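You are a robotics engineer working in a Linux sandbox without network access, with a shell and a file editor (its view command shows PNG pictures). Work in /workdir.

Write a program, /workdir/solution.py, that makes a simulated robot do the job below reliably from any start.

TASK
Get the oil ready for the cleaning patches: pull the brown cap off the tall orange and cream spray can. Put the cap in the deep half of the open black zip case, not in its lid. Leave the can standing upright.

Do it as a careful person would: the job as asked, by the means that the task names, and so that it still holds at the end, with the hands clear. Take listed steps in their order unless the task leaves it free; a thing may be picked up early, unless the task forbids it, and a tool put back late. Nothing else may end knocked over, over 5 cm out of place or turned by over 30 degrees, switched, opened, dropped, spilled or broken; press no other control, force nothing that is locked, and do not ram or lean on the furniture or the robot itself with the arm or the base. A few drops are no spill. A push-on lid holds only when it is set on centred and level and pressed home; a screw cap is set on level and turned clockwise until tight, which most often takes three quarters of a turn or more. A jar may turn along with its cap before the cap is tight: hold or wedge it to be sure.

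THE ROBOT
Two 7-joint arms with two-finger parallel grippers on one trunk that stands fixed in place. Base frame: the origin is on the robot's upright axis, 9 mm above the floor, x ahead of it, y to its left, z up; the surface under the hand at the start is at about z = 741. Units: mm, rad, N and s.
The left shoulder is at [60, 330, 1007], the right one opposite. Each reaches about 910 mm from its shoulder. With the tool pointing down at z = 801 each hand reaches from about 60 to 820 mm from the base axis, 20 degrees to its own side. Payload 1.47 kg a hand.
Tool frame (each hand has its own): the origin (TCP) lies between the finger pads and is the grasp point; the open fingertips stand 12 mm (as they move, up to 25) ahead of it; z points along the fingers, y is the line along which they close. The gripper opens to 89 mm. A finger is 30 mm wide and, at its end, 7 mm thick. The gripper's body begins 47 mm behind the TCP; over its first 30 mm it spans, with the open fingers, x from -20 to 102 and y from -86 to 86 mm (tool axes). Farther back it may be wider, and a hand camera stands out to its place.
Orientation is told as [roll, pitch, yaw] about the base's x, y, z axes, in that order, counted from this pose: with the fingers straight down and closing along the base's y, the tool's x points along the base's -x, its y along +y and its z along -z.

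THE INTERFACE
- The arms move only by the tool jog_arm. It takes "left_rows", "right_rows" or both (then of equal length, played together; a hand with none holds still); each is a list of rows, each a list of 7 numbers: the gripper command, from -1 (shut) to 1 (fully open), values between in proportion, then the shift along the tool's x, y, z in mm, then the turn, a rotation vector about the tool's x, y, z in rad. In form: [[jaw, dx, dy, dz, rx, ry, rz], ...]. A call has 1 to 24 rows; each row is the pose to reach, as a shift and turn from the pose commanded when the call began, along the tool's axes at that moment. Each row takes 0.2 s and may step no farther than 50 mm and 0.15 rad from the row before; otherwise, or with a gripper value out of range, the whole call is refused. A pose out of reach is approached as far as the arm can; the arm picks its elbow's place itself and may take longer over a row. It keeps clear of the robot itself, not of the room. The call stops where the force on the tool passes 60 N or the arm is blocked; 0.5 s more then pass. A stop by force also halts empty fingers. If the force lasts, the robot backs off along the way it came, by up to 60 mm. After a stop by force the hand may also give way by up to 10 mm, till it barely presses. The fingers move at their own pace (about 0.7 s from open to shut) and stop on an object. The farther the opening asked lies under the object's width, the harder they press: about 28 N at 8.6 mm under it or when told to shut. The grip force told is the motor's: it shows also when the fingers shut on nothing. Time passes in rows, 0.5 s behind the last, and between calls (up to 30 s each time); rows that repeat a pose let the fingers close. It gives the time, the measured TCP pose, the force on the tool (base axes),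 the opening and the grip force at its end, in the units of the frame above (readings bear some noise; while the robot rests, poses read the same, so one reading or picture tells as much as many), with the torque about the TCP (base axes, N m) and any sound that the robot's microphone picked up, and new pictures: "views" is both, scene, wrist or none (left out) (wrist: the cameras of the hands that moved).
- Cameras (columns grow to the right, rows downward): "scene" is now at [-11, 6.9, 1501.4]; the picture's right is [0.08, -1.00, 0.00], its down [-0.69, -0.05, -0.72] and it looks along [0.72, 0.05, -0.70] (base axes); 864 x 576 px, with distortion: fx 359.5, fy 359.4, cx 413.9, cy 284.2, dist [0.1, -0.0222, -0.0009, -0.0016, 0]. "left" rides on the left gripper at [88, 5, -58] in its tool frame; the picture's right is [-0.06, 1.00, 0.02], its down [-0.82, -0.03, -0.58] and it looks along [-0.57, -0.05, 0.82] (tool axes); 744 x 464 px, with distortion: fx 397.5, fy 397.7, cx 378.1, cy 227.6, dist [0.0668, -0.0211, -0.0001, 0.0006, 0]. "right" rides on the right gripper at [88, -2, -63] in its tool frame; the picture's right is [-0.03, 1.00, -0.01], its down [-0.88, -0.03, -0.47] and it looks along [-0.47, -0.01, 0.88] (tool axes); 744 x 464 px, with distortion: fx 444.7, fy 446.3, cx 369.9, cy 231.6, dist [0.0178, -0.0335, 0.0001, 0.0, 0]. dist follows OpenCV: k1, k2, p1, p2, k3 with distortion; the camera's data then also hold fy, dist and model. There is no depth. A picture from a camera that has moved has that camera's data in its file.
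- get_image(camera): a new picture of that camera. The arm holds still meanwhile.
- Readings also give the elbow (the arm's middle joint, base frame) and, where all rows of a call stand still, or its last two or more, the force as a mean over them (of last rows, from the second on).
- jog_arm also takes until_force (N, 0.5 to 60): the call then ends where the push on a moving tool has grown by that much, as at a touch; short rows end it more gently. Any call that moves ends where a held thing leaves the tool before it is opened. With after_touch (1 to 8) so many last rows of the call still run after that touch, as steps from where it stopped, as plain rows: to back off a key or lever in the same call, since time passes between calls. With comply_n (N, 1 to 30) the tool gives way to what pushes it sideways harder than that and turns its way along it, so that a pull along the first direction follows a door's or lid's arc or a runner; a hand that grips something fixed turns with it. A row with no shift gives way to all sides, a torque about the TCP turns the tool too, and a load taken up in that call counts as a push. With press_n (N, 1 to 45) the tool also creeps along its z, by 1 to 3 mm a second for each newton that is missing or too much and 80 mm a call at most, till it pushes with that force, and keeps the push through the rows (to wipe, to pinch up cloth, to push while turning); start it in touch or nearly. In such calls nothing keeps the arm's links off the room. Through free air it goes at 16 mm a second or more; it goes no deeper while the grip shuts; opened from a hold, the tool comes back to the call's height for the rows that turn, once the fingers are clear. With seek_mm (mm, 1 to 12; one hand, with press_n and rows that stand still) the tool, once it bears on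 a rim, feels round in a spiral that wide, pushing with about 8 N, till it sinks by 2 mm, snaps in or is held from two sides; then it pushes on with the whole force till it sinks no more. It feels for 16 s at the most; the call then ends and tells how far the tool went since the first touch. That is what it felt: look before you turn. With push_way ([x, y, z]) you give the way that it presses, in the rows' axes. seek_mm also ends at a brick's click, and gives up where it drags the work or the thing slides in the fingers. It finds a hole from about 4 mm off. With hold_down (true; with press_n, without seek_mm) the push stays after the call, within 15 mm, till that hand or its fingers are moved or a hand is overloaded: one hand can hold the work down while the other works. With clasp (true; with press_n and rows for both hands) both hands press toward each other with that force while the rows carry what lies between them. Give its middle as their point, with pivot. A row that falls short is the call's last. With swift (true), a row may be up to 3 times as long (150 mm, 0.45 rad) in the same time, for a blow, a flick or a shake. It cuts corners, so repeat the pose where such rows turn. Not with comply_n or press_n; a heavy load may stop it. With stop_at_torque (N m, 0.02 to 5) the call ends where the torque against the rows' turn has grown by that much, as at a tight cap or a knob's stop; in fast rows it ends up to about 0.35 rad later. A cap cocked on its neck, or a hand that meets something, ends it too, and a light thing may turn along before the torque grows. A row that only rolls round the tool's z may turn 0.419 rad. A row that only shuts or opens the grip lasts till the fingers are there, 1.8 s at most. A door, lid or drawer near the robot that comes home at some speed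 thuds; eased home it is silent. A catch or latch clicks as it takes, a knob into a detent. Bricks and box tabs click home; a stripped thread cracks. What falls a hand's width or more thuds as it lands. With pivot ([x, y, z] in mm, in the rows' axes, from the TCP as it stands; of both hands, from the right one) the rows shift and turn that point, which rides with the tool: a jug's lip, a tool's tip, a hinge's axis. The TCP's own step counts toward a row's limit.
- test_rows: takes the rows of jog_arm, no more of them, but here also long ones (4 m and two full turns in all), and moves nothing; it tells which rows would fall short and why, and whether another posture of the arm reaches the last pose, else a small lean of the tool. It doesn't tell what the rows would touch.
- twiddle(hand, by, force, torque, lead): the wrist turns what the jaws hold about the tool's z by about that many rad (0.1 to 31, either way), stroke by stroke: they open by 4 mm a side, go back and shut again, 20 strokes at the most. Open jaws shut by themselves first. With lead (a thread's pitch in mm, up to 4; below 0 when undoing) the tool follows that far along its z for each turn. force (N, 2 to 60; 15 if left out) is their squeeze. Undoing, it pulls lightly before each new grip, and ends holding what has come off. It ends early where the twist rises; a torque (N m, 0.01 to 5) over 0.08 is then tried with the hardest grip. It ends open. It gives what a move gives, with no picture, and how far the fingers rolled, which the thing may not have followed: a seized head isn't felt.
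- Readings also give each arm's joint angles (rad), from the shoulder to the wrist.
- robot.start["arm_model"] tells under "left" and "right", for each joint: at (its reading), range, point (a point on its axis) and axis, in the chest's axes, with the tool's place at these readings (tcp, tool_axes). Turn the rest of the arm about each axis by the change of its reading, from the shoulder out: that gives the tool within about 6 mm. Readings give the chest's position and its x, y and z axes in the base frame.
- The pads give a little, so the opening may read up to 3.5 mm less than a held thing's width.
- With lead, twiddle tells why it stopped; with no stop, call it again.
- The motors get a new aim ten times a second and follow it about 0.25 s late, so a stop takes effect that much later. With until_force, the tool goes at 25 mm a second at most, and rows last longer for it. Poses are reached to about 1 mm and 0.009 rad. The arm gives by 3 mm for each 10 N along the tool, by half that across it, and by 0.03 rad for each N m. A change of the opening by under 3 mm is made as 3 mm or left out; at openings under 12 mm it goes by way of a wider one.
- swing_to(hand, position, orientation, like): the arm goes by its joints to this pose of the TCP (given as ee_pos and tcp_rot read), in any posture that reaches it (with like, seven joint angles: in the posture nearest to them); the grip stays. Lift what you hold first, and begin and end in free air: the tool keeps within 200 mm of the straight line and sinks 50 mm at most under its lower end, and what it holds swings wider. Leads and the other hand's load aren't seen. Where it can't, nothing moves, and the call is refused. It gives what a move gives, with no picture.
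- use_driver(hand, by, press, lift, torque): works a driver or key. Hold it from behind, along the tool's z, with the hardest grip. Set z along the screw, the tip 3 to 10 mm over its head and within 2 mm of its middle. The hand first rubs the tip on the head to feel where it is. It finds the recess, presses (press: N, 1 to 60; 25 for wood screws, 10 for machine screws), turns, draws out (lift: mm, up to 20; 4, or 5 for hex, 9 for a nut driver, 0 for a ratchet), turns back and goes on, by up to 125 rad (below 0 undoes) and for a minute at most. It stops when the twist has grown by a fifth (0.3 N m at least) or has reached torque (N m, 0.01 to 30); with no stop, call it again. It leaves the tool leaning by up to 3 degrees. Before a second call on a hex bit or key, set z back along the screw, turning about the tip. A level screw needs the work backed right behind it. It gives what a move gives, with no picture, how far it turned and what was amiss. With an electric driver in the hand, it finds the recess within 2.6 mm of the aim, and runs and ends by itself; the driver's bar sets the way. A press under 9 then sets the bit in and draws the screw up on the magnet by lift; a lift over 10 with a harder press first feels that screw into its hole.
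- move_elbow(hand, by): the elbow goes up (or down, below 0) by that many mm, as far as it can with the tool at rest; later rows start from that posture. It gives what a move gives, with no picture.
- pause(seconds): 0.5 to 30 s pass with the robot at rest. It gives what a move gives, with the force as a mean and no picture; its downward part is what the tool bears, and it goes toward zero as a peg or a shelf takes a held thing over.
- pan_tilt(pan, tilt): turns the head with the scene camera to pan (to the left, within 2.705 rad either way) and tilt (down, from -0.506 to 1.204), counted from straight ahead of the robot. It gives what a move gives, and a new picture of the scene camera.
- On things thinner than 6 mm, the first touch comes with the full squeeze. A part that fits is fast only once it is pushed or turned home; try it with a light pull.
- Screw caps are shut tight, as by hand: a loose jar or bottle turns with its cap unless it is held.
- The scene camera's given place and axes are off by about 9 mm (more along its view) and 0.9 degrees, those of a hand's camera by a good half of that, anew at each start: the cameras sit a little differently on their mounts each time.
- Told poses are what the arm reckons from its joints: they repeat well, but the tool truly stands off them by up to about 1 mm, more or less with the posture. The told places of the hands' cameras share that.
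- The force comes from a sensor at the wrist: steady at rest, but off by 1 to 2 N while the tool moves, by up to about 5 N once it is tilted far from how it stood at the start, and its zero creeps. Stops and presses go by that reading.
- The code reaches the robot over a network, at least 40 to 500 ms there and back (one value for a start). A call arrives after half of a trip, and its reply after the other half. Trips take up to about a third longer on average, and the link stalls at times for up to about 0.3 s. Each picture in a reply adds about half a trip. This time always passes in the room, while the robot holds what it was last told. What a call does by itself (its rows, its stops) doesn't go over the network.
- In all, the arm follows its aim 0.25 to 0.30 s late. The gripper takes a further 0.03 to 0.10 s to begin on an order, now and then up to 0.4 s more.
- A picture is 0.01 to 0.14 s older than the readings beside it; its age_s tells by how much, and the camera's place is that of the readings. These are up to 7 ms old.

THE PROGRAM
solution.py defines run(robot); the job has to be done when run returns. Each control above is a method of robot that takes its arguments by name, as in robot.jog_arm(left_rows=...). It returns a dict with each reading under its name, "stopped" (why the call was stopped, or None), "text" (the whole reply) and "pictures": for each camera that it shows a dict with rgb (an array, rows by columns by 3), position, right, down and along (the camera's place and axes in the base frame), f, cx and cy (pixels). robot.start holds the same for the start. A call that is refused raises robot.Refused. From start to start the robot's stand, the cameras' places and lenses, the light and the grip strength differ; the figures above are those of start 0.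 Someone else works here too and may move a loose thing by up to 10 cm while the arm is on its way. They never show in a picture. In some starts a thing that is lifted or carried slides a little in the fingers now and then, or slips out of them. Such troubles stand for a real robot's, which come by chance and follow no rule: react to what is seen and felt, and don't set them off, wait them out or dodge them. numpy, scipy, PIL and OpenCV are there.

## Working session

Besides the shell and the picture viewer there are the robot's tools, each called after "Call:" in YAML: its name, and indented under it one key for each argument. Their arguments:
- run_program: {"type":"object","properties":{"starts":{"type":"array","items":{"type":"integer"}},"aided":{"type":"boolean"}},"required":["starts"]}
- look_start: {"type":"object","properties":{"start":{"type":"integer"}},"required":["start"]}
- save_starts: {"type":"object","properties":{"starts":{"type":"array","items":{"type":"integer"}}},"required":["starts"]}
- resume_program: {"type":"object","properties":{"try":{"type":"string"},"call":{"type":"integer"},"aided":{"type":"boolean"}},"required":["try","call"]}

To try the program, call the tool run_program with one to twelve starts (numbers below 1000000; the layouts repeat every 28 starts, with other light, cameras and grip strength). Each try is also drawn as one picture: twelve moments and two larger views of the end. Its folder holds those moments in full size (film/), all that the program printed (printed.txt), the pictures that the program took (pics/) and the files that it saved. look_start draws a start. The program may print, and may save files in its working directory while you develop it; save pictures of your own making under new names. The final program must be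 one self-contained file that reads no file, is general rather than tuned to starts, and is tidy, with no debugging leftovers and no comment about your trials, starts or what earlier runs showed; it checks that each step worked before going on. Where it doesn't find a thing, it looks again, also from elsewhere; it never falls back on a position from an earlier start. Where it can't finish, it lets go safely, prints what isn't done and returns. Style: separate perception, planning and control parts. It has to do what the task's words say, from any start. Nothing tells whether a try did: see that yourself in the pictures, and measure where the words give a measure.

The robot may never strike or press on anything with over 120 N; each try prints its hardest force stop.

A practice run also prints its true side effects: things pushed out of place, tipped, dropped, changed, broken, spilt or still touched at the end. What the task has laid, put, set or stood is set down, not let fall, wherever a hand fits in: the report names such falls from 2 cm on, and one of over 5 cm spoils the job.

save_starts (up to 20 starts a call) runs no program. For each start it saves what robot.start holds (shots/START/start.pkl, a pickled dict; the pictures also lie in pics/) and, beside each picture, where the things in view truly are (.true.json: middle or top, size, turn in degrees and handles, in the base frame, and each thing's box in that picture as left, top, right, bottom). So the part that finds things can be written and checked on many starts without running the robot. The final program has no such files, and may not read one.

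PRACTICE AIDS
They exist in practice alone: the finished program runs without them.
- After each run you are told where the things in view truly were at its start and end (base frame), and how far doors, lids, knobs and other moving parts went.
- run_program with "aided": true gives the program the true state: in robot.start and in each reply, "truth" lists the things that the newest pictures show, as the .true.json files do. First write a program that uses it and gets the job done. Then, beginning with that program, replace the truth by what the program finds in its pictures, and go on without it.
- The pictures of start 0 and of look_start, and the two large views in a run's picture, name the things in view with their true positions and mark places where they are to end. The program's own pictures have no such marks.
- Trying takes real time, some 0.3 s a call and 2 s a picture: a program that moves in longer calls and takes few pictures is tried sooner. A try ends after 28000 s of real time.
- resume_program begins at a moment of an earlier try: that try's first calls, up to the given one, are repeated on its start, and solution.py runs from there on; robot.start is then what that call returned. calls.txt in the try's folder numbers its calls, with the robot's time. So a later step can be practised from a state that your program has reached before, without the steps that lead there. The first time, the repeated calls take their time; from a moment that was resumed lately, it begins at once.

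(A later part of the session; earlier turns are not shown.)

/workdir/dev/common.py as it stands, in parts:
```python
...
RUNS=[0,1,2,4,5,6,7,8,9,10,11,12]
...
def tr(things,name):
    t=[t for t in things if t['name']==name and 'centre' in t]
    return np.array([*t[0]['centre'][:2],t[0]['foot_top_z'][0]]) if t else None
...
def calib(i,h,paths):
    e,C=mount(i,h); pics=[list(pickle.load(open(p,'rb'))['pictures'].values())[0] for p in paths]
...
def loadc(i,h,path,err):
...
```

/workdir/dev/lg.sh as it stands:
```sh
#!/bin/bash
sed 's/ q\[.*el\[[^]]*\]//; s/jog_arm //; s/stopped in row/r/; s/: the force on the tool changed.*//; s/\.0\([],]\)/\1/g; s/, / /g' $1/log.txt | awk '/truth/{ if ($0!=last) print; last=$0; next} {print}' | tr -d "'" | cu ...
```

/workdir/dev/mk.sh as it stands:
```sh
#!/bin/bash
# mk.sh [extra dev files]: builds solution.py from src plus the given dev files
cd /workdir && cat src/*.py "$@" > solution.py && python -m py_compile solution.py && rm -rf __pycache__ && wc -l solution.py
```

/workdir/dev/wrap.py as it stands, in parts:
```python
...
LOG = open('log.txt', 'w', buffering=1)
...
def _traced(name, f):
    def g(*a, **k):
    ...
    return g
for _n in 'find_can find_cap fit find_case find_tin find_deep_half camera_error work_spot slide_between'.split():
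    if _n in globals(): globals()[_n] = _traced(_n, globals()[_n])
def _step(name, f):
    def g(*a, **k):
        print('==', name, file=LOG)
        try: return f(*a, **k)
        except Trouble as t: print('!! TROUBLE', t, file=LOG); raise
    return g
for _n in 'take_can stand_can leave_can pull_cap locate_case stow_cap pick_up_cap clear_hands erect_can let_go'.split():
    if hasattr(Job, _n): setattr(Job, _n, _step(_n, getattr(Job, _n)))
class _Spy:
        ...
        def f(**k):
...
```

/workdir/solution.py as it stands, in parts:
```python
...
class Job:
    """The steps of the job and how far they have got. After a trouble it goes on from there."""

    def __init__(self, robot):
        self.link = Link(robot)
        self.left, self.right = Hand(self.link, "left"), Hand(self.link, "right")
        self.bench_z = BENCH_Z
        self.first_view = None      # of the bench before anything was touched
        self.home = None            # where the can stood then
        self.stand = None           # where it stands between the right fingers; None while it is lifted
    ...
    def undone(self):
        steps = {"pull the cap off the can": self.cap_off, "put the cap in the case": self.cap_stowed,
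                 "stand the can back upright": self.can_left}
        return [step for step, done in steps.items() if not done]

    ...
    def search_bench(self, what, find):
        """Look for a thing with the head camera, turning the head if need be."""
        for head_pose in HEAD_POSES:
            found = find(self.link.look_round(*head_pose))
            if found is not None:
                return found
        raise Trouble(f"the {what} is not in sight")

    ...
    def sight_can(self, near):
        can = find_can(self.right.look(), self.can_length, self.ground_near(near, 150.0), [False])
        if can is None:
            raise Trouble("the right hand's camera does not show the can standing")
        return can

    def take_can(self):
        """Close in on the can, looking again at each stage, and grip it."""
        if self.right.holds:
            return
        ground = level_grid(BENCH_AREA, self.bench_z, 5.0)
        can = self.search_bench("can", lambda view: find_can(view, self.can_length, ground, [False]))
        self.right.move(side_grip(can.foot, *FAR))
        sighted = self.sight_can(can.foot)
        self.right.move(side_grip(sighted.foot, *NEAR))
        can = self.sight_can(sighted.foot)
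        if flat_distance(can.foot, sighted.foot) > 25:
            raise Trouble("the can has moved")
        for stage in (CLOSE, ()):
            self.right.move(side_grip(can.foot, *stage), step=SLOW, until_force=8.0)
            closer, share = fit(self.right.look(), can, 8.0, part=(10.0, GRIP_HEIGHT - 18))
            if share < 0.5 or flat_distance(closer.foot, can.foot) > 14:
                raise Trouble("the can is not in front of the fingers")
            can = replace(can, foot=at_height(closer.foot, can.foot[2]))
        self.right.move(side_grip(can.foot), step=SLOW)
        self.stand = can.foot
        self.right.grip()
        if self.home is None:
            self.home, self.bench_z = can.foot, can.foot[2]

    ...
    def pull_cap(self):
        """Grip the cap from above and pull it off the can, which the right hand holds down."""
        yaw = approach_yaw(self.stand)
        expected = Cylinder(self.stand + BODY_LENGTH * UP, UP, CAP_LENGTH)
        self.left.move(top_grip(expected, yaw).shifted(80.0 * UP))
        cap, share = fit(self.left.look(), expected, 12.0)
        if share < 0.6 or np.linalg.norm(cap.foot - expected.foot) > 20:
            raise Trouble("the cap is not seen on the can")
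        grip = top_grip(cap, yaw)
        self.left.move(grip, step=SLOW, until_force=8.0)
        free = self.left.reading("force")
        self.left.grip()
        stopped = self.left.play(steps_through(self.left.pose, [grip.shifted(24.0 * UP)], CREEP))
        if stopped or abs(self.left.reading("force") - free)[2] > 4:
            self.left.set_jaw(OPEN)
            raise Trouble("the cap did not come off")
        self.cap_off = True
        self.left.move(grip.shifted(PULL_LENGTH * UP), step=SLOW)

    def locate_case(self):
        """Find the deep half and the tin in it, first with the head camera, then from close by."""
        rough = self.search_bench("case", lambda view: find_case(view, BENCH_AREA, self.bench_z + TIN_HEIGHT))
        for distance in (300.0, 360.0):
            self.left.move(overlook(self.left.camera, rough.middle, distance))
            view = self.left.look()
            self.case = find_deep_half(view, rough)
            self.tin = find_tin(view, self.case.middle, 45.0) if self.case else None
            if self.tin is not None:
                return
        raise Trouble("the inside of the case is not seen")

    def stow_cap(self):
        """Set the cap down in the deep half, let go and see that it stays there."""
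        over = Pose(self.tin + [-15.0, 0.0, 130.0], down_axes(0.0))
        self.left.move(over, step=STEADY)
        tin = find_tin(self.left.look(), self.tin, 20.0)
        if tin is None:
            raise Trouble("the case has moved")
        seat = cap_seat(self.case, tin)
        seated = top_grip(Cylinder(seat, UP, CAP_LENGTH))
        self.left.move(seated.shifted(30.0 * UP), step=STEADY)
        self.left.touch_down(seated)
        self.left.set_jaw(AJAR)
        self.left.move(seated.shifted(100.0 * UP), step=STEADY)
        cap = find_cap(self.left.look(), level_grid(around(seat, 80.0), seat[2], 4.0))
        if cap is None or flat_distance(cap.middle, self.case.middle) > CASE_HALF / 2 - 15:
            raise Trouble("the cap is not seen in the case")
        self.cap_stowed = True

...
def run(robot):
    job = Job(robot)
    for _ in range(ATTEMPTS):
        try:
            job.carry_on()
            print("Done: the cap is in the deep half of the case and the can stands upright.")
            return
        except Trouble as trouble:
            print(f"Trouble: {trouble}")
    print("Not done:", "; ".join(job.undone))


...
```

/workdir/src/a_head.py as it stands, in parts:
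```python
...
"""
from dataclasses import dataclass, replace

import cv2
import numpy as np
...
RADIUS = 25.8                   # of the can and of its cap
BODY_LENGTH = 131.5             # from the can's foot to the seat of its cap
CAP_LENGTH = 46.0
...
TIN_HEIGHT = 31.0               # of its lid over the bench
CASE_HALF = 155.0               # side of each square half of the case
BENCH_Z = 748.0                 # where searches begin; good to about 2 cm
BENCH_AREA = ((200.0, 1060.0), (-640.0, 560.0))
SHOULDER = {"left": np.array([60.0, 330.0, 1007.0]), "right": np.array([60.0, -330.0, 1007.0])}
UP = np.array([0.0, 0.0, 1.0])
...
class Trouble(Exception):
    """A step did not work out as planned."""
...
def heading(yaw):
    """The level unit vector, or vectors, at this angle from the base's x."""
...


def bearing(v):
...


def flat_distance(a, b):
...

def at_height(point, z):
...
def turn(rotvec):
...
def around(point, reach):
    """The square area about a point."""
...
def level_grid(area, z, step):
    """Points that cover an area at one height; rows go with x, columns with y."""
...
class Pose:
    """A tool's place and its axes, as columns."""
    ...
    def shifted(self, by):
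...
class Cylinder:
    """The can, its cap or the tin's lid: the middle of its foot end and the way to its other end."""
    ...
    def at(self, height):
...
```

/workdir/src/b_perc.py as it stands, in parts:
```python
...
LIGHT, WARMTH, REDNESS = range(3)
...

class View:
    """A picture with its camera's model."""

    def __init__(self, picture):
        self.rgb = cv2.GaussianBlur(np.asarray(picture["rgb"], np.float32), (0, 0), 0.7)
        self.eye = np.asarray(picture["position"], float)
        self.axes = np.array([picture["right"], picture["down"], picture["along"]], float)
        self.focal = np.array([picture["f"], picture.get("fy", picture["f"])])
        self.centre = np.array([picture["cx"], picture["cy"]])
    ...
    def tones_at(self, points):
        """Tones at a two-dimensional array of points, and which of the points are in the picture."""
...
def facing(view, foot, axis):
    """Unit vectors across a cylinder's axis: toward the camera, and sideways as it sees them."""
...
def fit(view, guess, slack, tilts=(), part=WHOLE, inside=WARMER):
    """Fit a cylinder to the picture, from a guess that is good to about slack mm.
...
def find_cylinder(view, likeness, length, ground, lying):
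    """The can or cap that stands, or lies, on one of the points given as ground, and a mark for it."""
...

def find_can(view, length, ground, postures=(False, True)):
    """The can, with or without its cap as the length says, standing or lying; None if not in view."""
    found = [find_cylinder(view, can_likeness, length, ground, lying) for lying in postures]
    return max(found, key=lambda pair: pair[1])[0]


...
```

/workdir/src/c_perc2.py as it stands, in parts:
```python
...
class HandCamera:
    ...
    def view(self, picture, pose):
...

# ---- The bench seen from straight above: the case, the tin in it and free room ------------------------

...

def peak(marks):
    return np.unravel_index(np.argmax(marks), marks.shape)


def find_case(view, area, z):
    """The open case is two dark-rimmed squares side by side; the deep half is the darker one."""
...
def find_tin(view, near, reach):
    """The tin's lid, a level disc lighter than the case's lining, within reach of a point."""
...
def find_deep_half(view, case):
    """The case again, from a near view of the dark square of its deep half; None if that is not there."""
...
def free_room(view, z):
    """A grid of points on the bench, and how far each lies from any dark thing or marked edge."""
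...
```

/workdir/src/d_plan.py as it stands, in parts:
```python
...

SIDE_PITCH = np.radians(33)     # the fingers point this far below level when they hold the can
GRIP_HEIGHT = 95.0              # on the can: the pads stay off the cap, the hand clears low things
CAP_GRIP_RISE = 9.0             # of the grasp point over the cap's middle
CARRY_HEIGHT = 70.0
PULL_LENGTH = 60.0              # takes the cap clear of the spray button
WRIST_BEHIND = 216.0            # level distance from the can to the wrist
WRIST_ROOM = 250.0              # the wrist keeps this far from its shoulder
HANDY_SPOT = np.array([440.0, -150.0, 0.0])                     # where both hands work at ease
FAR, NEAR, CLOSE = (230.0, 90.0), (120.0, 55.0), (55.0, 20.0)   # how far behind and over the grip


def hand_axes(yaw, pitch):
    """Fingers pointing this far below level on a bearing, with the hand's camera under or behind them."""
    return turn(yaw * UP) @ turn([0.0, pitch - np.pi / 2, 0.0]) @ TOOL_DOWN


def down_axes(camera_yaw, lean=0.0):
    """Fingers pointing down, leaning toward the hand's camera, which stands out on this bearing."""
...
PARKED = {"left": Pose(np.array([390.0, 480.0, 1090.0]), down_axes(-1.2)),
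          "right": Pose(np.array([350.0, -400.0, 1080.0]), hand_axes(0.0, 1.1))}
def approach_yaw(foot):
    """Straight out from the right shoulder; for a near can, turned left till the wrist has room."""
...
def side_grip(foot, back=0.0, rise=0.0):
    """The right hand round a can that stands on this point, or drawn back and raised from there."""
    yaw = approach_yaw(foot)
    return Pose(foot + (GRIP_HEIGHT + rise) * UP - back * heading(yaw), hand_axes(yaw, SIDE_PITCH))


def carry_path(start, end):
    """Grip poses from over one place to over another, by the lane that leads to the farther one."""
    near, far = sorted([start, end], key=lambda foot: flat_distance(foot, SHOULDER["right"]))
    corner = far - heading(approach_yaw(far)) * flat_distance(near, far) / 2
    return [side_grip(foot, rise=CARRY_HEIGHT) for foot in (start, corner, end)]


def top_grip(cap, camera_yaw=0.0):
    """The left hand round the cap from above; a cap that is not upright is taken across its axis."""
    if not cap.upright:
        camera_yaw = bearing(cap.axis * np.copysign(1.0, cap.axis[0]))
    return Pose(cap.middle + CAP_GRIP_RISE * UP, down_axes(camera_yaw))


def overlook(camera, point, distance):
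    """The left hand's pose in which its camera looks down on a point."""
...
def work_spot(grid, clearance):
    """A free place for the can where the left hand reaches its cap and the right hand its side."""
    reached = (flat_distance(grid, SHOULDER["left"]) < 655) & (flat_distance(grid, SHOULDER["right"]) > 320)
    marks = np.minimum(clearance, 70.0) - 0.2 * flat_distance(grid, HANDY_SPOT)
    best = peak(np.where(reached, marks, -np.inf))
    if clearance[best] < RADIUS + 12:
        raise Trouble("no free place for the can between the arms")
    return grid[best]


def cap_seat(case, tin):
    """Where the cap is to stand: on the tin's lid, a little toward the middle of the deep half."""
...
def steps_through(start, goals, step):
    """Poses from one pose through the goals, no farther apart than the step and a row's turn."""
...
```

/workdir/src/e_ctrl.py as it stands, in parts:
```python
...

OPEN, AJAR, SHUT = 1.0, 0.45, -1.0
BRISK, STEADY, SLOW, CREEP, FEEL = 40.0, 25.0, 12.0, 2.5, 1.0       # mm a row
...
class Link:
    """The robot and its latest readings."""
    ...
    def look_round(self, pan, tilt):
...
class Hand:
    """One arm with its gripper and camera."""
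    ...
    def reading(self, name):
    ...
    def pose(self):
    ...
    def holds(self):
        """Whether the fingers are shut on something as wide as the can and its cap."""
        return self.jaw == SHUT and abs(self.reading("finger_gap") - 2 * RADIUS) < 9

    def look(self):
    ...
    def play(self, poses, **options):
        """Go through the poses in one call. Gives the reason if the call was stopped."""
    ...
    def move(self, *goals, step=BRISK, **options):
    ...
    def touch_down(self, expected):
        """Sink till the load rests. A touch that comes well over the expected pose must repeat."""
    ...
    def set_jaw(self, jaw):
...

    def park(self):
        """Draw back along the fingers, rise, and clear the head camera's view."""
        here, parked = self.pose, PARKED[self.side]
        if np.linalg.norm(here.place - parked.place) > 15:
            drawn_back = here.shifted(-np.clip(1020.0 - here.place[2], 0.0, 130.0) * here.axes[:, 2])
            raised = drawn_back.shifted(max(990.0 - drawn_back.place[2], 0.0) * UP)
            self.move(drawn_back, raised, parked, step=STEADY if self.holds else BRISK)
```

View /workdir/runs/008_start31/film.png

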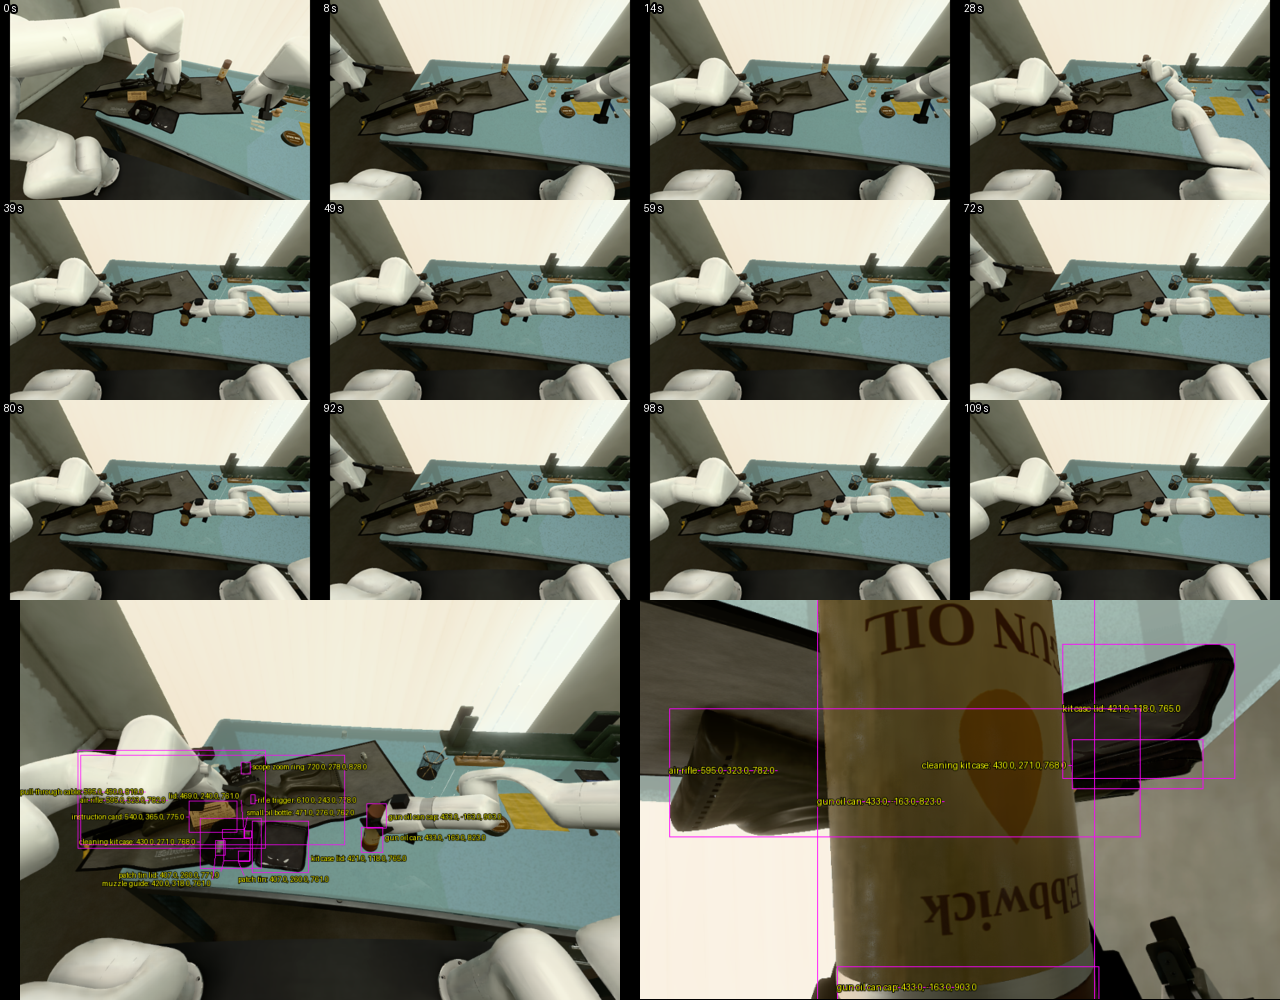

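```bash
cd /workdir
grep -oh "'oil can', \[[^]]*\], [0-9]*" runs/00[578]*/log.txt | awk '{print $NF}' | sort -n | uniq -c | tr '\n' ' '; echo; grep -oh "'can cap', \[[^]]*\], [0-9]*" runs/00[578]*/log.txt | awk '{print $NF}' | sort -n | uniq -c | tr '\n' ' '; echo
dev/lg.sh runs/007_start13 | grep -E '^2[5-8] ' | cut -c1-110
for d in runs/008*; do echo $d $(grep -A6 '== pull_cap' $d/log.txt | grep -o ', [01]\.[0-9]*)' ) $(grep camera_error $d/log.txt | awk '{print $(NF-1)}' | tr -d ')' | uniq); done
cat > src/c_perc1.py <<'EOF'
# ---- The held can: its label shows how far it has slid through the fingers ----------------------------

def unrolled(view, can, heights, spread):
    """The print on the can's wall, to this angle each side of the camera, at the heights that are in view."""
    front, side = facing(view, can.foot, can.axis)
    angles = np.arange(-spread, spread, 1 / RADIUS)[:, None]
    wall = can.at(heights[:, None, None]) + RADIUS * (np.cos(angles) * front + np.sin(angles) * side)
    tone, seen = view.tones_at(wall)
    rows = seen.all(axis=1)
    light = tone[rows, :, LIGHT].astype(np.float32)
    return ndimage.gaussian_filter(light, 1.5) - ndimage.gaussian_filter(light, (7.0, 1.5)), heights[rows]


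def label_of(view, can):
    return unrolled(view, can, np.arange(can.length), 1.25)


def slide_of(view, expected, label, below):
    """How far the can lies under its expected place, from its wall below a height; None if it is not seen."""
    can, share = fit(view, expected, 10.0, part=(10.0, below))
    patch, heights = unrolled(view, can if share > 0.5 else expected, np.arange(10.0, below), 0.7)
    whole, whole_heights = label
    if not 20 < len(heights) < len(whole_heights):
        return None
    match = cv2.matchTemplate(whole, patch, cv2.TM_CCOEFF_NORMED)
    slide = whole_heights[peak(match)[0]] - heights[0] + (expected.foot[2] - can.foot[2]) * (share > 0.5)
    rows = match.max(axis=1); k = rows.argmax(); rows[max(k-8,0):k+9] = 0
    return slide, match.max(), rows.max(), share
EOF
cat > dev/t9.py <<'EOF'
exec(open('/workdir/dev/common.py').read())
L=BODY_LENGTH+CAP_LENGTH; ims=[]
for i in RUNS:
    d=f'runs/005_start{i}/'
    e,q=calib(i,'right',[d+'b1.pkl']); s=f'{i:2d} '
    v,r,T=loadc(i,'right',d+'b2.pkl',e); t=tr(r['truth'],'gun oil can'); f=find_can(v,L,np.array([level_grid(around(t,50),BENCH_Z+k,4.) for k in (-8,0,8)]),[False]); lab=label_of(v,f); dz=f.foot[2]-t[2]
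    for n in ('b4','b5','b7'):
        v,r,T=loadc(i,'right',d+n+'.pkl',e); t=[x['centre'] for x in r['truth'] if x['name']=='gun oil can'][0]
        o=slide_of(v,Cylinder(T.place-100*UP,UP,L),lab,82)
        s+=f'| true {T.place[2]-100-(t[2]-74+dz):5.1f} est {o[0]:5.1f} m {o[1]:.2f} {o[2]:.2f} sh {o[3]:.1f}'
    print(s, lab[1][[0,-1]])
EOF
python dev/t9.py
```

```text
    597 0     120 1       6 2      33 819.0],      11 820.0],      22 821.0],      11 824.0],      11 825.0],       1 829.0],      11 831.0],      11 832.0],      11 833.0],      11 835.0],       1 837.0],       1 839.0],       2 844.0],       1 846.0],       1 847.0],       1 849.0],       1 855.0],       2 858.0],       1 861.0],       1 875.0],       1 881.0],       1 883.0],       6 884.0],       8 885.0],      14 886.0],       9 887.0],      38 888.0],      20 889.0],       4 890.0],      14 891.0],       2 892.0],      15 893.0],       4 894.0],       1 895.0],       1 896.0],       1 898.0],      13 899.0],      16 900.0],       4 901.0],      30 902.0],       2 903.0],       2 904.0],       1 905.0], 
    479 0     108 1      10 2      20 799.0],      20 800.0],      20 801.0],      10 804.0],      10 806.0],      10 811.0],      10 812.0],      10 813.0],      10 816.0],       1 830.0],       2 833.0],       1 834.0],       1 837.0],       2 838.0],       1 841.0],       1 843.0],       2 844.0],       1 851.0],       1 896.0],       2 898.0],      11 899.0],      10 900.0],      10 901.0],       1 902.0],       1 903.0],       6 904.0],       6 906.0],       2 908.0],       6 911.0],       5 912.0],       5 913.0],       1 914.0],       5 916.0],       5 965.0],       5 966.0],       2 967.0],      10 968.0],      10 969.0],       7 970.0],       6 971.0],       5 972.0],       6 973.0],       4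 974.0],       3 975.0],       2 976.0],       6 979.0],       2 980.0],       5 981.0],       7 982.0],       7 983.0],       3 984.0],       2 985.0],       1 986.0],       1 989.0],       1 994.0],       1 996.0],       3 999.0],       2 1000.0],       2 1002.0],       1 1007.0],       1 1009.0],       1 1010.0],       1 1015.0],       1 1039.0],       2 1040.0],       1 1041.0],       1 1042.0],       1 1043.0],       1 1045.0],       1 1047.0],       1 1048.0],       1 1052.0],       1 1054.0],       1 1057.0], 
25 L t59.9 [439.3 -152.4 915.9] [0 -0 -2.06] F[0.2 0 -0.1] gap 51.7 20.8 
26 L t62.8 [439.5 -152.4 939.9] [-0 0 -2.06] F[-0.3 0 -0.2] gap 51.7 20.8 HEARD pop 
27 L t64.3 [438.7 -152.1 975.4] [-0 0 -2.06] F[-0.2 -0.1 -0.4] gap 51.7 8.1 
28 L t68.0 [321 159.4 911.6] [0 0 3.14] F[0 0.2 0] gap 46.4 18.1 
runs/008_start28 , 0.91) 1.00
runs/008_start29 , 0.84) , 0.94) 0.82 0.79 0.84 0.79
runs/008_start30 , 0.97) 1.00
runs/008_start31 0.93 1.00
runs/008_start32 , 0.88) , 0.90) 0.84 1.00 0.88
runs/008_start33 , 1.00) , 0.91) 0.89 1.00
runs/008_start34 , 0.69) , 0.91) 0.55 1.00 0.69
runs/008_start35 , 0.68) , 0.90) 0.56 1.00 0.68
runs/008_start36 , 0.96) 0.90 1.00
runs/008_start37 , 0.97) 1.00 0.98
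runs/008_start38 , 0.85) 1.00
runs/008_start39 , 0.94) 0.94 1.00
 0 | true  -3.9 est  -3.0 m 0.79 0.25 sh 0.9| true  -3.3 est  -3.0 m 0.78 0.28 sh 0.9| true  -3.8 est  -3.0 m 0.76 0.27 sh 0.9 [  0. 171.]
 1 | true   0.1 est  -1.0 m 0.79 0.30 sh 0.7| true   2.0 est   2.0 m 0.59 0.39 sh 0.9| true   8.2 est   6.0 m 0.72 0.41 sh 0.9 [  0. 177.]
 2 | true   5.2 est   5.0 m 0.95 0.35 sh 1.0| true   6.6 est   5.0 m 0.95 0.33 sh 0.8| true   5.2 est   4.0 m 0.93 0.34 sh 1.0 [  6. 177.]
 4 | true  -0.1 est  -2.0 m 0.91 0.30 sh 0.9| true  -0.4 est  -2.0 m 0.90 0.34 sh 0.9| true  -0.6 est  -2.0 m 0.91 0.34 sh 0.9 [  0. 177.]
 5 | true   2.9 est   2.0 m 0.81 0.36 sh 0.8| true  10.6 est   9.0 m 0.88 0.30 sh 0.7| true  14.3 est  14.0 m 0.83 0.31 sh 0.8 [  0. 177.]
 6 | true  -2.1 est  -3.0 m 0.69 0.31 sh 0.9| true  -2.3 est  -4.0 m 0.62 0.37 sh 0.8| true  -1.9 est  -3.0 m 0.60 0.33 sh 0.8 [  0. 175.]
 7 | true  -0.7 est  -1.0 m 0.82 0.34 sh 0.9| true  -0.4 est  -2.0 m 0.72 0.36 sh 0.8| true   0.2 est  -2.0 m 0.70 0.32 sh 0.9 [  0. 177.]
 8 | true   3.3 est   3.0 m 0.94 0.38 sh 0.8| true  10.7 est   9.0 m 0.84 0.47 sh 0.8| true  19.5 est  19.0 m 0.81 0.61 sh 0.9 [ 10. 177.]
 9 | true  -0.6 est   1.0 m 0.78 0.37 sh 0.9| true  -0.0 est  -0.0 m 0.75 0.39 sh 0.9| true  -0.6 est  -1.0 m 0.70 0.38 sh 0.9 [  0. 177.]
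10 | true  -2.9 est  -4.0 m 0.87 0.32 sh 0.9| true  -3.3 est  -5.0 m 0.86 0.35 sh 0.9| true  -2.8 est  -4.0 m 0.88 0.34 sh 0.8 [  0. 177.]
11 | true   1.3 est   1.0 m 0.79 0.31 sh 0.9| true   1.5 est   2.0 m 0.79 0.35 sh 0.9| true   0.4 est   1.0 m 0.77 0.33 sh 0.9 [  0. 177.]
12 | true   2.0 est   2.0 m 0.90 0.36 sh 0.9| true   2.2 est   1.0 m 0.71 0.32 sh 0.9| true   2.3 est   1.0 m 0.67 0.34 sh 0.9 [  0. 177.]
```

```bash
cd /workdir && cat > src/c_perc1.py <<'EOF'
# ---- The held can: its label shows how far it has slid through the fingers ----------------------------

def unrolled(view, can, heights, spread):
    """The print on the can's wall, to this angle each side of the camera, and its heights in view."""
    front, side = facing(view, can.foot, can.axis)
    angles = np.arange(-spread, spread, 1 / RADIUS)[:, None]
    wall = can.at(heights[:, None, None]) + RADIUS * (np.cos(angles) * front + np.sin(angles) * side)
    tone, seen = view.tones_at(wall)
    rows = seen.all(axis=1)
    light = tone[rows, :, LIGHT].astype(np.float32)
    return ndimage.gaussian_filter(light, 1.5) - ndimage.gaussian_filter(light, (7.0, 1.5)), heights[rows]


class Label:
    """The print on the side of the can that faces the hand, taken from a view of the whole can."""

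    def __init__(self, view, can):
        self.picture, self.heights = unrolled(view, can, np.arange(can.length), 1.25)

    def slide(self, view, expected, part):
        """How far the can lies under its expected place, as this part of it shows; None if unclear."""
        can, share = fit(view, expected, 10.0, part=part)
        if share > 0.5:
            expected = replace(expected, foot=at_height(can.foot, expected.foot[2]))
        patch, heights = unrolled(view, expected, np.arange(*part), 0.7)
        if not 20 < len(heights) < len(self.heights):
            return None
        match = cv2.matchTemplate(self.picture, patch, cv2.TM_CCOEFF_NORMED)
        return self.heights[peak(match)[0]] - heights[0] if match.max() > 0.45 else None


EOF
python - <<'EOF'
s=open('src/c_perc2.py').read()
pk='''def peak(marks):
    return np.unravel_index(np.argmax(marks), marks.shape)


'''
s=s.replace(pk,''); open('src/c_perc2.py','w').write(s)
s=open('src/b_perc.py').read()
s=s.replace('class View:',pk+'class View:'); open('src/b_perc.py','w').write(s)

s=open('src/d_plan.py').read()
a=s.index('SIDE_PITCH ='); b=s.index('def hand_axes')
s=s[:a]+'''SIDE_PITCH = np.radians(33)     # the fingers point this far below level when they hold the can
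GRIP_HEIGHT = 95.0              # on the can: the pads stay off the cap, the hand clears low things
GRIP_SHORT = 8.0                # of the can's axis, which keeps the palm off the can
UNDER_FINGERS = (10.0, 72.0)    # the part of a held can that the hand's camera sees well
CAP_GRIP_RISE = 9.0             # of the grasp point over the cap's middle
CARRY_HEIGHT = 48.0             # clears the low things that lie near the can
STRETCH = 40.0                  # the can is carried this far between two looks at it
PULL_LENGTH = 60.0              # takes the cap clear of the spray button
WRIST_BEHIND = 224.0            # level distance from the can to the wrist
WRIST_ROOM = 250.0              # the wrist keeps this far from its shoulder
HANDY_SPOT = np.array([440.0, -150.0, 0.0])     # about here both hands work at ease
# Where the hand stops to look as it closes in on the can: how far behind and over the grip.
FAR, NEAR, CLOSE, AT_HAND = (220.0, 90.0), (115.0, 50.0), (50.0, 20.0), (12.0, 0.0)


'''+s[b:]
s=s.replace('''    return Pose(foot + (GRIP_HEIGHT + rise) * UP - back * heading(yaw), hand_axes(yaw, SIDE_PITCH))
''','''    place = foot + (GRIP_HEIGHT + rise) * UP - (GRIP_SHORT + back) * heading(yaw)
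    return Pose(place, hand_axes(yaw, SIDE_PITCH))


def held_foot(pose):
    """The foot of the can that the right hand holds in this pose, unless it has slid."""
    return pose.place + GRIP_SHORT * heading(bearing(pose.axes[:, 2])) - GRIP_HEIGHT * UP
''')
a=s.index('def carry_path'); b=s.index('def top_grip')
s=s[:a]+'''def carry_path(start, end):
    """Points a stretch apart from one place to another, by the lane that the hand takes to the far one."""
    near, far = sorted([start, end], key=lambda foot: flat_distance(foot, SHOULDER["right"]))
    corner = far - heading(approach_yaw(far)) * flat_distance(near, far) / 2
    points = [start]
    for first, last in ((start, corner), (corner, end)):
        points += list(np.linspace(first, last, int(np.ceil(flat_distance(first, last) / STRETCH)) + 1)[1:])
    return points


'''+s[b:]
open('src/d_plan.py','w').write(s)

s=open('src/e_ctrl.py').read()
s=s.replace('abs(self.reading("finger_gap") - 2 * RADIUS) < 9','1.3 * RADIUS < self.reading("finger_gap") < 2.5 * RADIUS')
s=s.replace('shut on something as wide as','shut on something about as wide as')
a=s.index('    def park(self):')
s=s[:a]+'''    def park(self):
        """Draw back along the fingers, rise, and clear the head camera's view. Empty fingers open."""
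        if self.jaw == SHUT and not self.holds:
            self.set_jaw(AJAR)
        here, parked = self.pose, PARKED[self.side]
        if np.linalg.norm(here.place - parked.place) > 15:
            drawn_back = here.shifted(-np.clip(1020.0 - here.place[2], 0.0, 130.0) * here.axes[:, 2])
            raised = drawn_back.shifted(max(990.0 - drawn_back.place[2], 0.0) * UP)
            self.move(drawn_back, raised, parked, step=STEADY if self.holds else BRISK)
        if self.jaw not in (OPEN, SHUT):
            self.set_jaw(OPEN)


'''
s=s.replace('OPEN, AJAR, SHUT = 1.0, 0.45, -1.0','OPEN, WIDE, AJAR, SHUT = 1.0, 0.65, 0.45, -1.0')
open('src/e_ctrl.py','w').write(s)
EOF
cat > src/f_job.py <<'EOF'
# ======================================================================================================
# The job
# ======================================================================================================

HEAD_POSES = ((0.0, 0.85), (-0.35, 0.7), (0.35, 0.95))
SLIDE_LIMIT = 14.0              # a can that has slid farther is stood down and gripped anew
ATTEMPTS = 10


class Job:
    """The steps of the job and how far they have got. After a trouble it goes on from there."""

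    def __init__(self, robot):
        self.link = Link(robot)
        self.left, self.right = Hand(self.link, "left"), Hand(self.link, "right")
        self.bench_z = BENCH_Z
        self.first_view = None      # of the bench before anything was touched
        self.home = None            # where the can stood then
        self.spot = None            # where the cap is pulled off
        self.stand = None           # where the held can stands; None while it is lifted
        self.label, self.slide = None, 0.0
        self.case = self.tin = None
        self.twist = 0.0            # that goes with the pull
        self.grip_yaws = cycle((0.0, 1.0, -1.0))
        self.cap_off = self.cap_stowed = self.can_back = False

    @property
    def undone(self):
        steps = {"pull the cap off the can": self.cap_off, "put the cap in the case": self.cap_stowed,
                 "leave the uncapped can upright in its place": self.can_back}
        return [step for step, done in steps.items() if not done]

    @property
    def can_length(self):
        return BODY_LENGTH if self.cap_off else BODY_LENGTH + CAP_LENGTH

    def carry_on(self):
        """Do what is left of the job."""
        self.clear_hands()
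        if self.spot is None:
            self.survey()
        if self.tin is None:
            self.locate_case()
        if self.cap_off and not self.cap_stowed and not self.left.holds and self.stand is not None:
            self.cap_off = self.sight_cap_on_can() is None      # a lost cap may have dropped back on
        if not self.cap_off:
            self.bring_can()
            self.pull_cap()
        if self.left.holds:
            self.stow_cap()
        if not self.can_back:
            self.return_can()
        if not self.cap_stowed:
            self.pick_up_cap()
            self.stow_cap()
        self.clear_hands()

    def let_go(self):
        """Set down whatever is still held and take the hands away."""
        for step in (self.send_can_home, self.leave_can_here, self.put_cap_aside, self.clear_hands):
            try:
                step()
            except Trouble as trouble:
                print(f"Trouble while letting go: {trouble}")

    def clear_hands(self):
        self.left.park()
        if not self.right.holds:
            self.stand = None
            self.right.park()

    # ---- Finding things -------------------------------------------------------------------------------

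    def search_bench(self, what, find):
        """Look for something with the head camera, turning the head if need be."""
        for head_pose in HEAD_POSES:
            found = find(self.link.look_round(*head_pose))
            if found is not None:
                return found
        raise Trouble(f"{what} is not in sight")

    def ground_near(self, point, reach, rises):
        return np.array([level_grid(around(point, reach), self.bench_z + rise, 4.0) for rise in rises])

    def survey(self):
        self.first_view = self.link.look_round(*HEAD_POSES[0])
        self.spot = self.search_bench("a free place", lambda view: work_spot(*free_room(view, self.bench_z)))

    def locate_case(self):
        """Find the deep half and the tin in it, first with the head camera, then from close by."""
        height = self.bench_z + TIN_HEIGHT
        rough = self.search_bench("the case", lambda view: find_case(view, BENCH_AREA, height))
        for distance in (300.0, 360.0, 250.0):
            self.left.move(overlook(self.left.camera, rough.middle, distance))
            view = self.left.look()
            self.case = find_deep_half(view, rough)
            self.tin = find_tin(view, self.case.middle, 45.0) if self.case else None
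            if self.tin is not None:
                return
        raise Trouble("the inside of the case is not seen")

    def sight_can(self, foot, stage):
        """Look at the can from one of the hand's stops. Gives the can and the view."""
        self.right.move(side_grip(foot, *stage))
        view = self.right.look()
        can = find_can(view, self.can_length, self.ground_near(foot, 150.0, (-8.0, 0.0, 8.0)))
        if can is None:
            raise Trouble("the right hand's camera does not show the can standing")
        return can, view

    def sight_cap_on_can(self):
        expected = Cylinder(self.stand + BODY_LENGTH * UP, UP, CAP_LENGTH)
        for rise in (80.0, 55.0):
            self.left.move(top_grip(expected, approach_yaw(self.stand)).shifted(rise * UP))
            cap = confirm_cap(self.left.look(), expected)
            if cap is not None:
                return cap
        return None

    def sight_loose_cap(self):
        """Look closely where the bench has turned brown, then all along the way that the cap went."""
        self.clear_hands()
        view = self.link.look_round(*HEAD_POSES[0])
        places = [newly_brown(self.first_view, view, self.bench_z + RADIUS)]
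        places += [at_height(p, self.bench_z + RADIUS) for p in np.linspace(self.case.middle, self.spot, 3)]
        for place in places:
            if place is not None and flat_distance(place, SHOULDER["left"]) < LEFT_REACH + 60:
                self.left.move(overlook(self.left.camera, place, 280.0))
                cap = find_cap(self.left.look(), self.ground_near(place, 130.0, (0.0, 15.0, 30.0)))
                if cap is not None:
                    return cap
        raise Trouble("the cap is not in sight")

    # ---- The can --------------------------------------------------------------------------------------

    def bring_can(self):
        self.take_can()
        if self.stand is None or flat_distance(self.stand, self.spot) > 20:
            self.move_can(self.spot)

    def return_can(self):
        self.take_can()
        self.move_can(self.home)
        self.release_can()
        can, _ = self.sight_can(self.home, NEAR)
        if flat_distance(can.foot, self.home) > 35:
            raise Trouble("the can is not in its place")
        self.can_back = self.cap_off

    def take_can(self):
        if not self.right.holds:
            ground = level_grid(BENCH_AREA, self.bench_z, 5.0)
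            can = self.search_bench("the can", lambda view: find_can(view, self.can_length, ground))
            can, _ = self.sight_can(can.foot, FAR)
            self.close_in(can.foot)

    def close_in(self, foot):
        """Bring the fingers round the can, looking again at each stop, and grip it."""
        can, view = self.sight_can(foot, NEAR)
        if flat_distance(can.foot, foot) > 30:
            raise Trouble("the can has moved")
        self.label, self.slide, self.bench_z = Label(view, can), 0.0, can.foot[2]
        for stage in (CLOSE, AT_HAND):
            self.right.move(side_grip(can.foot, *stage), step=SLOW, until_force=8.0)
            closer, share = fit(self.right.look(), can, 8.0, part=UNDER_FINGERS)
            if share < 0.5 or flat_distance(closer.foot, can.foot) > 14:
                raise Trouble("the can is not in front of the fingers")
            can = replace(can, foot=at_height(closer.foot, self.bench_z))
        self.right.move(side_grip(can.foot), step=SLOW, until_force=8.0)
        self.right.grip()
        self.stand = can.foot
        if self.home is None:
            self.home = can.foot

    def move_can(self, place):
        """Carry the can to a place and stand it there, with a new grip wherever it has slipped."""
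        path = carry_path(at_height(held_foot(self.right.pose), 0.0), at_height(place, 0.0))
        for point in path:
            self.hold_can_over(point)
            if self.slide > SLIDE_LIMIT:
                print("The can has slipped in the fingers.")
                if self.stand_can():
                    self.close_in(self.release_can())
                self.hold_can_over(point)
        if not self.stand_can():
            raise Trouble("something lies where the can is to stand")

    def hold_can_over(self, point):
        self.stand = None
        over = side_grip(at_height(point, self.bench_z), rise=CARRY_HEIGHT + max(self.slide, 0.0))
        self.right.move(over, step=SLOW)
        self.measure_slide()

    def measure_slide(self):
        """See how far the can has slid down through the fingers. Gives whether the picture tells."""
        expected = Cylinder(held_foot(self.right.pose), UP, self.can_length)
        slide = self.label.slide(self.right.look(), expected, UNDER_FINGERS)
        if slide is not None:
            self.slide = slide
        return slide is not None

    def stand_can(self):
        """Lower the can till it rests, keeping hold. Gives whether it is the bench that bears it."""
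        self.right.touch_down(Pose(at_height(self.right.pose.place, self.bench_z + GRIP_HEIGHT),
                                   self.right.pose.axes))
        foot = held_foot(self.right.pose)
        height = foot[2] - self.slide if self.measure_slide() else self.bench_z
        self.stand = at_height(foot, height) if abs(height - self.bench_z) < 12 else None
        return self.stand is not None

    def release_can(self):
        """Open by stages, so that the can settles between the fingers, and back off. Gives its place."""
        foot, self.stand = self.stand, None
        self.right.set_jaw(AJAR)
        self.right.set_jaw(OPEN)
        self.right.move(self.right.pose.shifted(-70.0 * self.right.pose.axes[:, 2]), step=SLOW)
        return foot

    def send_can_home(self):
        if self.right.holds:
            self.return_can()

    def leave_can_here(self):
        if self.right.holds:
            if not self.stand_can():
                self.move_can(self.spot)
            self.release_can()

    # ---- The cap --------------------------------------------------------------------------------------

    def pull_cap(self):
        """Grip the cap from above and pull it off the can, which the right hand holds down."""
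        cap = self.sight_cap_on_can()
        if cap is None:
            self.left.park()
            self.release_can()
            raise Trouble("the cap is not seen on the can")
        grip = top_grip(cap, approach_yaw(self.stand))
        self.left.move(grip, step=SLOW, until_force=8.0)
        unloaded = self.left.reading("force")
        self.left.grip()
        loosened = Pose(grip.place + 24.0 * UP, turn(self.twist * UP) @ grip.axes)
        stopped = self.left.play(steps_through(self.left.pose, [loosened], CREEP))
        if stopped or not self.left.holds or abs(self.left.reading("force") - unloaded)[2] > 4:
            self.twist = -0.5
            self.left.set_jaw(OPEN)
            self.left.park()
            if self.stand_can():
                self.release_can()
            raise Trouble("the cap did not come off")
        self.cap_off = True
        self.left.move(loosened.shifted((PULL_LENGTH - 24.0) * UP), step=SLOW)

    def stow_cap(self):
        """Set the cap down in the deep half, let go and see that it stays there."""
        self.left.move(Pose(self.tin + [-15.0, 0.0, 130.0], down_axes(0.0)), step=STEADY)
        self.tin = find_tin(self.left.look(), self.tin, 25.0)
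        if self.tin is None:
            raise Trouble("the case is not where it was")
        seat = cap_seat(self.case, self.tin)
        self.set_cap_on(seat)
        cap = find_cap(self.left.look(), level_grid(around(seat, 80.0), seat[2], 4.0))
        if cap is None or flat_distance(cap.middle, self.case.middle) > CASE_HALF / 2 - 15:
            raise Trouble("the cap is not seen in the case")
        self.cap_stowed = True

    def set_cap_on(self, point):
        seated = top_grip(Cylinder(point, UP, CAP_LENGTH))
        self.left.move(seated.shifted(40.0 * UP), step=STEADY)
        self.left.touch_down(seated)
        self.left.set_jaw(AJAR)
        self.left.move(seated.shifted(100.0 * UP), step=STEADY)

    def pick_up_cap(self):
        cap, yaw = self.sight_loose_cap(), next(self.grip_yaws)
        self.left.move(top_grip(cap, yaw).shifted(80.0 * UP))
        cap = confirm_cap(self.left.look(), cap)
        if cap is None:
            raise Trouble("the cap is not under the fingers")
        grip = top_grip(cap, yaw)
        self.left.set_jaw(WIDE)
        self.left.move(grip.shifted(60.0 * UP), grip, step=SLOW, until_force=4.0)
        self.left.grip()
        self.left.move(Pose(at_height(grip.place, self.bench_z + 130.0), grip.axes), step=SLOW)

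    def put_cap_aside(self):
        """Set a cap that is still held on a free place on the bench."""
        if self.left.holds:
            self.clear_hands()
            self.survey()
            self.left.move(Pose(self.spot + 150.0 * UP, down_axes(0.0)), step=STEADY)
            self.set_cap_on(self.spot)


def run(robot):
    job = Job(robot)
    for _ in range(ATTEMPTS):
        try:
            job.carry_on()
            break
        except Trouble as trouble:
            print(f"Trouble: {trouble}")
    else:
        job.let_go()
    if job.undone:
        print(f"Not done: {'; '.join(job.undone)}.")
    else:
        print("Done: the cap is in the deep half of the case and the can stands upright in its place.")
EOF
python - <<'EOF'
s=open('/workdir/src/a_head.py').read()
s=s.replace('from dataclasses import dataclass, replace\n','from dataclasses import dataclass, replace\nfrom itertools import cycle\n'); open('/workdir/src/a_head.py','w').write(s)
s=open('/workdir/src/b_perc.py').read()
a=s.index('def find_can(')
s=s[:a]+'''def find_can(view, length, ground):
    """The standing can, with or without its cap as the length says; None if it is not in view."""
    return find_cylinder(view, can_likeness, length, ground, lying=False)[0]


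def find_cap(view, ground):
    """The cap, standing or lying; None if it is not in view."""
    found = [find_cylinder(view, cap_likeness, CAP_LENGTH, ground, lying) for lying in (False, True)]
    return max(found, key=lambda pair: pair[1])[0]


def confirm_cap(view, expected):
    """The cap, measured from close by; None if it is not about where it is expected."""
    cap, share = fit(view, expected, 12.0, tilts=() if expected.upright else [UP])
    return cap if share > 0.6 and np.linalg.norm(cap.middle - expected.middle) < 22 else None


def newly_brown(before, after, z):
    """The place at this height that has turned reddest between two views from one place, if any has."""
    grid = level_grid(BENCH_AREA, z, 4.0)
    (old, _), (new, seen) = before.tones_at(grid), after.tones_at(grid)
    change = ndimage.gaussian_filter((new - old)[..., REDNESS] * seen, 4.0)
    return grid[peak(change)] if change.max() - np.median(change) > 0.08 else None


'''
open('/workdir/src/b_perc.py','w').write(s)
s=open('/workdir/src/d_plan.py').read()
s=s.replace('''    reached = (flat_distance(grid, SHOULDER["left"]) < 655) & (flat_distance(grid, SHOULDER["right"]) > 320)
''','''    reached = flat_distance(grid, SHOULDER["left"]) < LEFT_REACH
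    reached &= flat_distance(grid, SHOULDER["right"]) > WRIST_ROOM + 70
''').replace('''    if clearance[best] < RADIUS + 12:
        raise Trouble("no free place for the can between the arms")
    return grid[best]
''','''    return grid[best] if clearance[best] > RADIUS + 12 else None
''').replace('HANDY_SPOT =','LEFT_REACH = 655.0              # from its shoulder, with the fingers down over the can\nHANDY_SPOT =',1).replace('"""A free place for the can where the left hand reaches its cap and the right hand its side."""','"""A free place where the left hand reaches the can\'s cap and the right hand its side, if any."""')
open('/workdir/src/d_plan.py','w').write(s)
s=open('/workdir/dev/wrap.py').read()
s=s.replace("slide_between'","confirm_cap newly_brown'").replace("'take_can stand_can leave_can pull_cap","'take_can close_in move_can stand_can release_can pull_cap")
s=s.replace("def _step(","Label.slide = _traced('slide', Label.slide)\ndef _step(")
open('/workdir/dev/wrap.py','w').write(s)
EOF
cat > dev/faults.py <<'EOF'


# ---- dev only: deliberate faults, chosen by the layout's start pose, to test the recovery ----
_state = {'n': 0, 'done': False}
def _loosen(s, h, jaw=0.25):
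    s.r.jog_arm(**{h + '_rows': [[jaw, 0, 0, 0, 0, 0, 0]] * 3}); s.r.jog_arm(**{h + '_rows': [[-1, 0, 0, 0, 0, 0, 0]] * 2}); s.n += 2
    print('## FAULT', h, file=LOG); _state['done'] = True
def HOOK(s, name, k):
    if name != 'jog_arm' or _state['done']: return
    can = [t['centre'] for t in s.start['truth'] if t['name'] == 'gun oil can'][0]
    kind, nth, rows = FAULTS.get(int(can[1]), (None, 0, 0))
    names = [f.name for f in traceback.extract_stack()]
    hand = {'out': 'right', 'back': 'right', 'cap': 'left', 'pull': 'left'}.get(kind)
    want = {'out': ('bring_can', 'hold_can_over'), 'back': ('return_can', 'hold_can_over'), 'cap': ('stow_cap',), 'pull': ('pull_cap', 'move')}.get(kind, ('-',))
    if all(w in names for w in want) and k.get(hand + '_rows', [[0]])[0][0] == -1:
        _state['n'] += 1
        if _state['n'] == nth:
            if rows:
                s.r.jog_arm(**{hand + '_rows': k[hand + '_rows'][:rows]}); s.n += 1
                k = {hand + '_rows': [[-1, 0, 0, 0, 0, 0, 0]]}
            _loosen(s, hand, 0.3)
            return k
EOF
cat > dev/fsel.py <<'EOF'
FAULTS = {-243: ('out', 3, 0), -331: ('back', 5, 0), -233: ('cap', 1, 4), -62: ('cap', 1, 15), -284: ('pull', 1, 2)}
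EOF
dev/mk.sh dev/wrap.py dev/faults.py dev/fsel.py
```

```text
1163 solution.py
```

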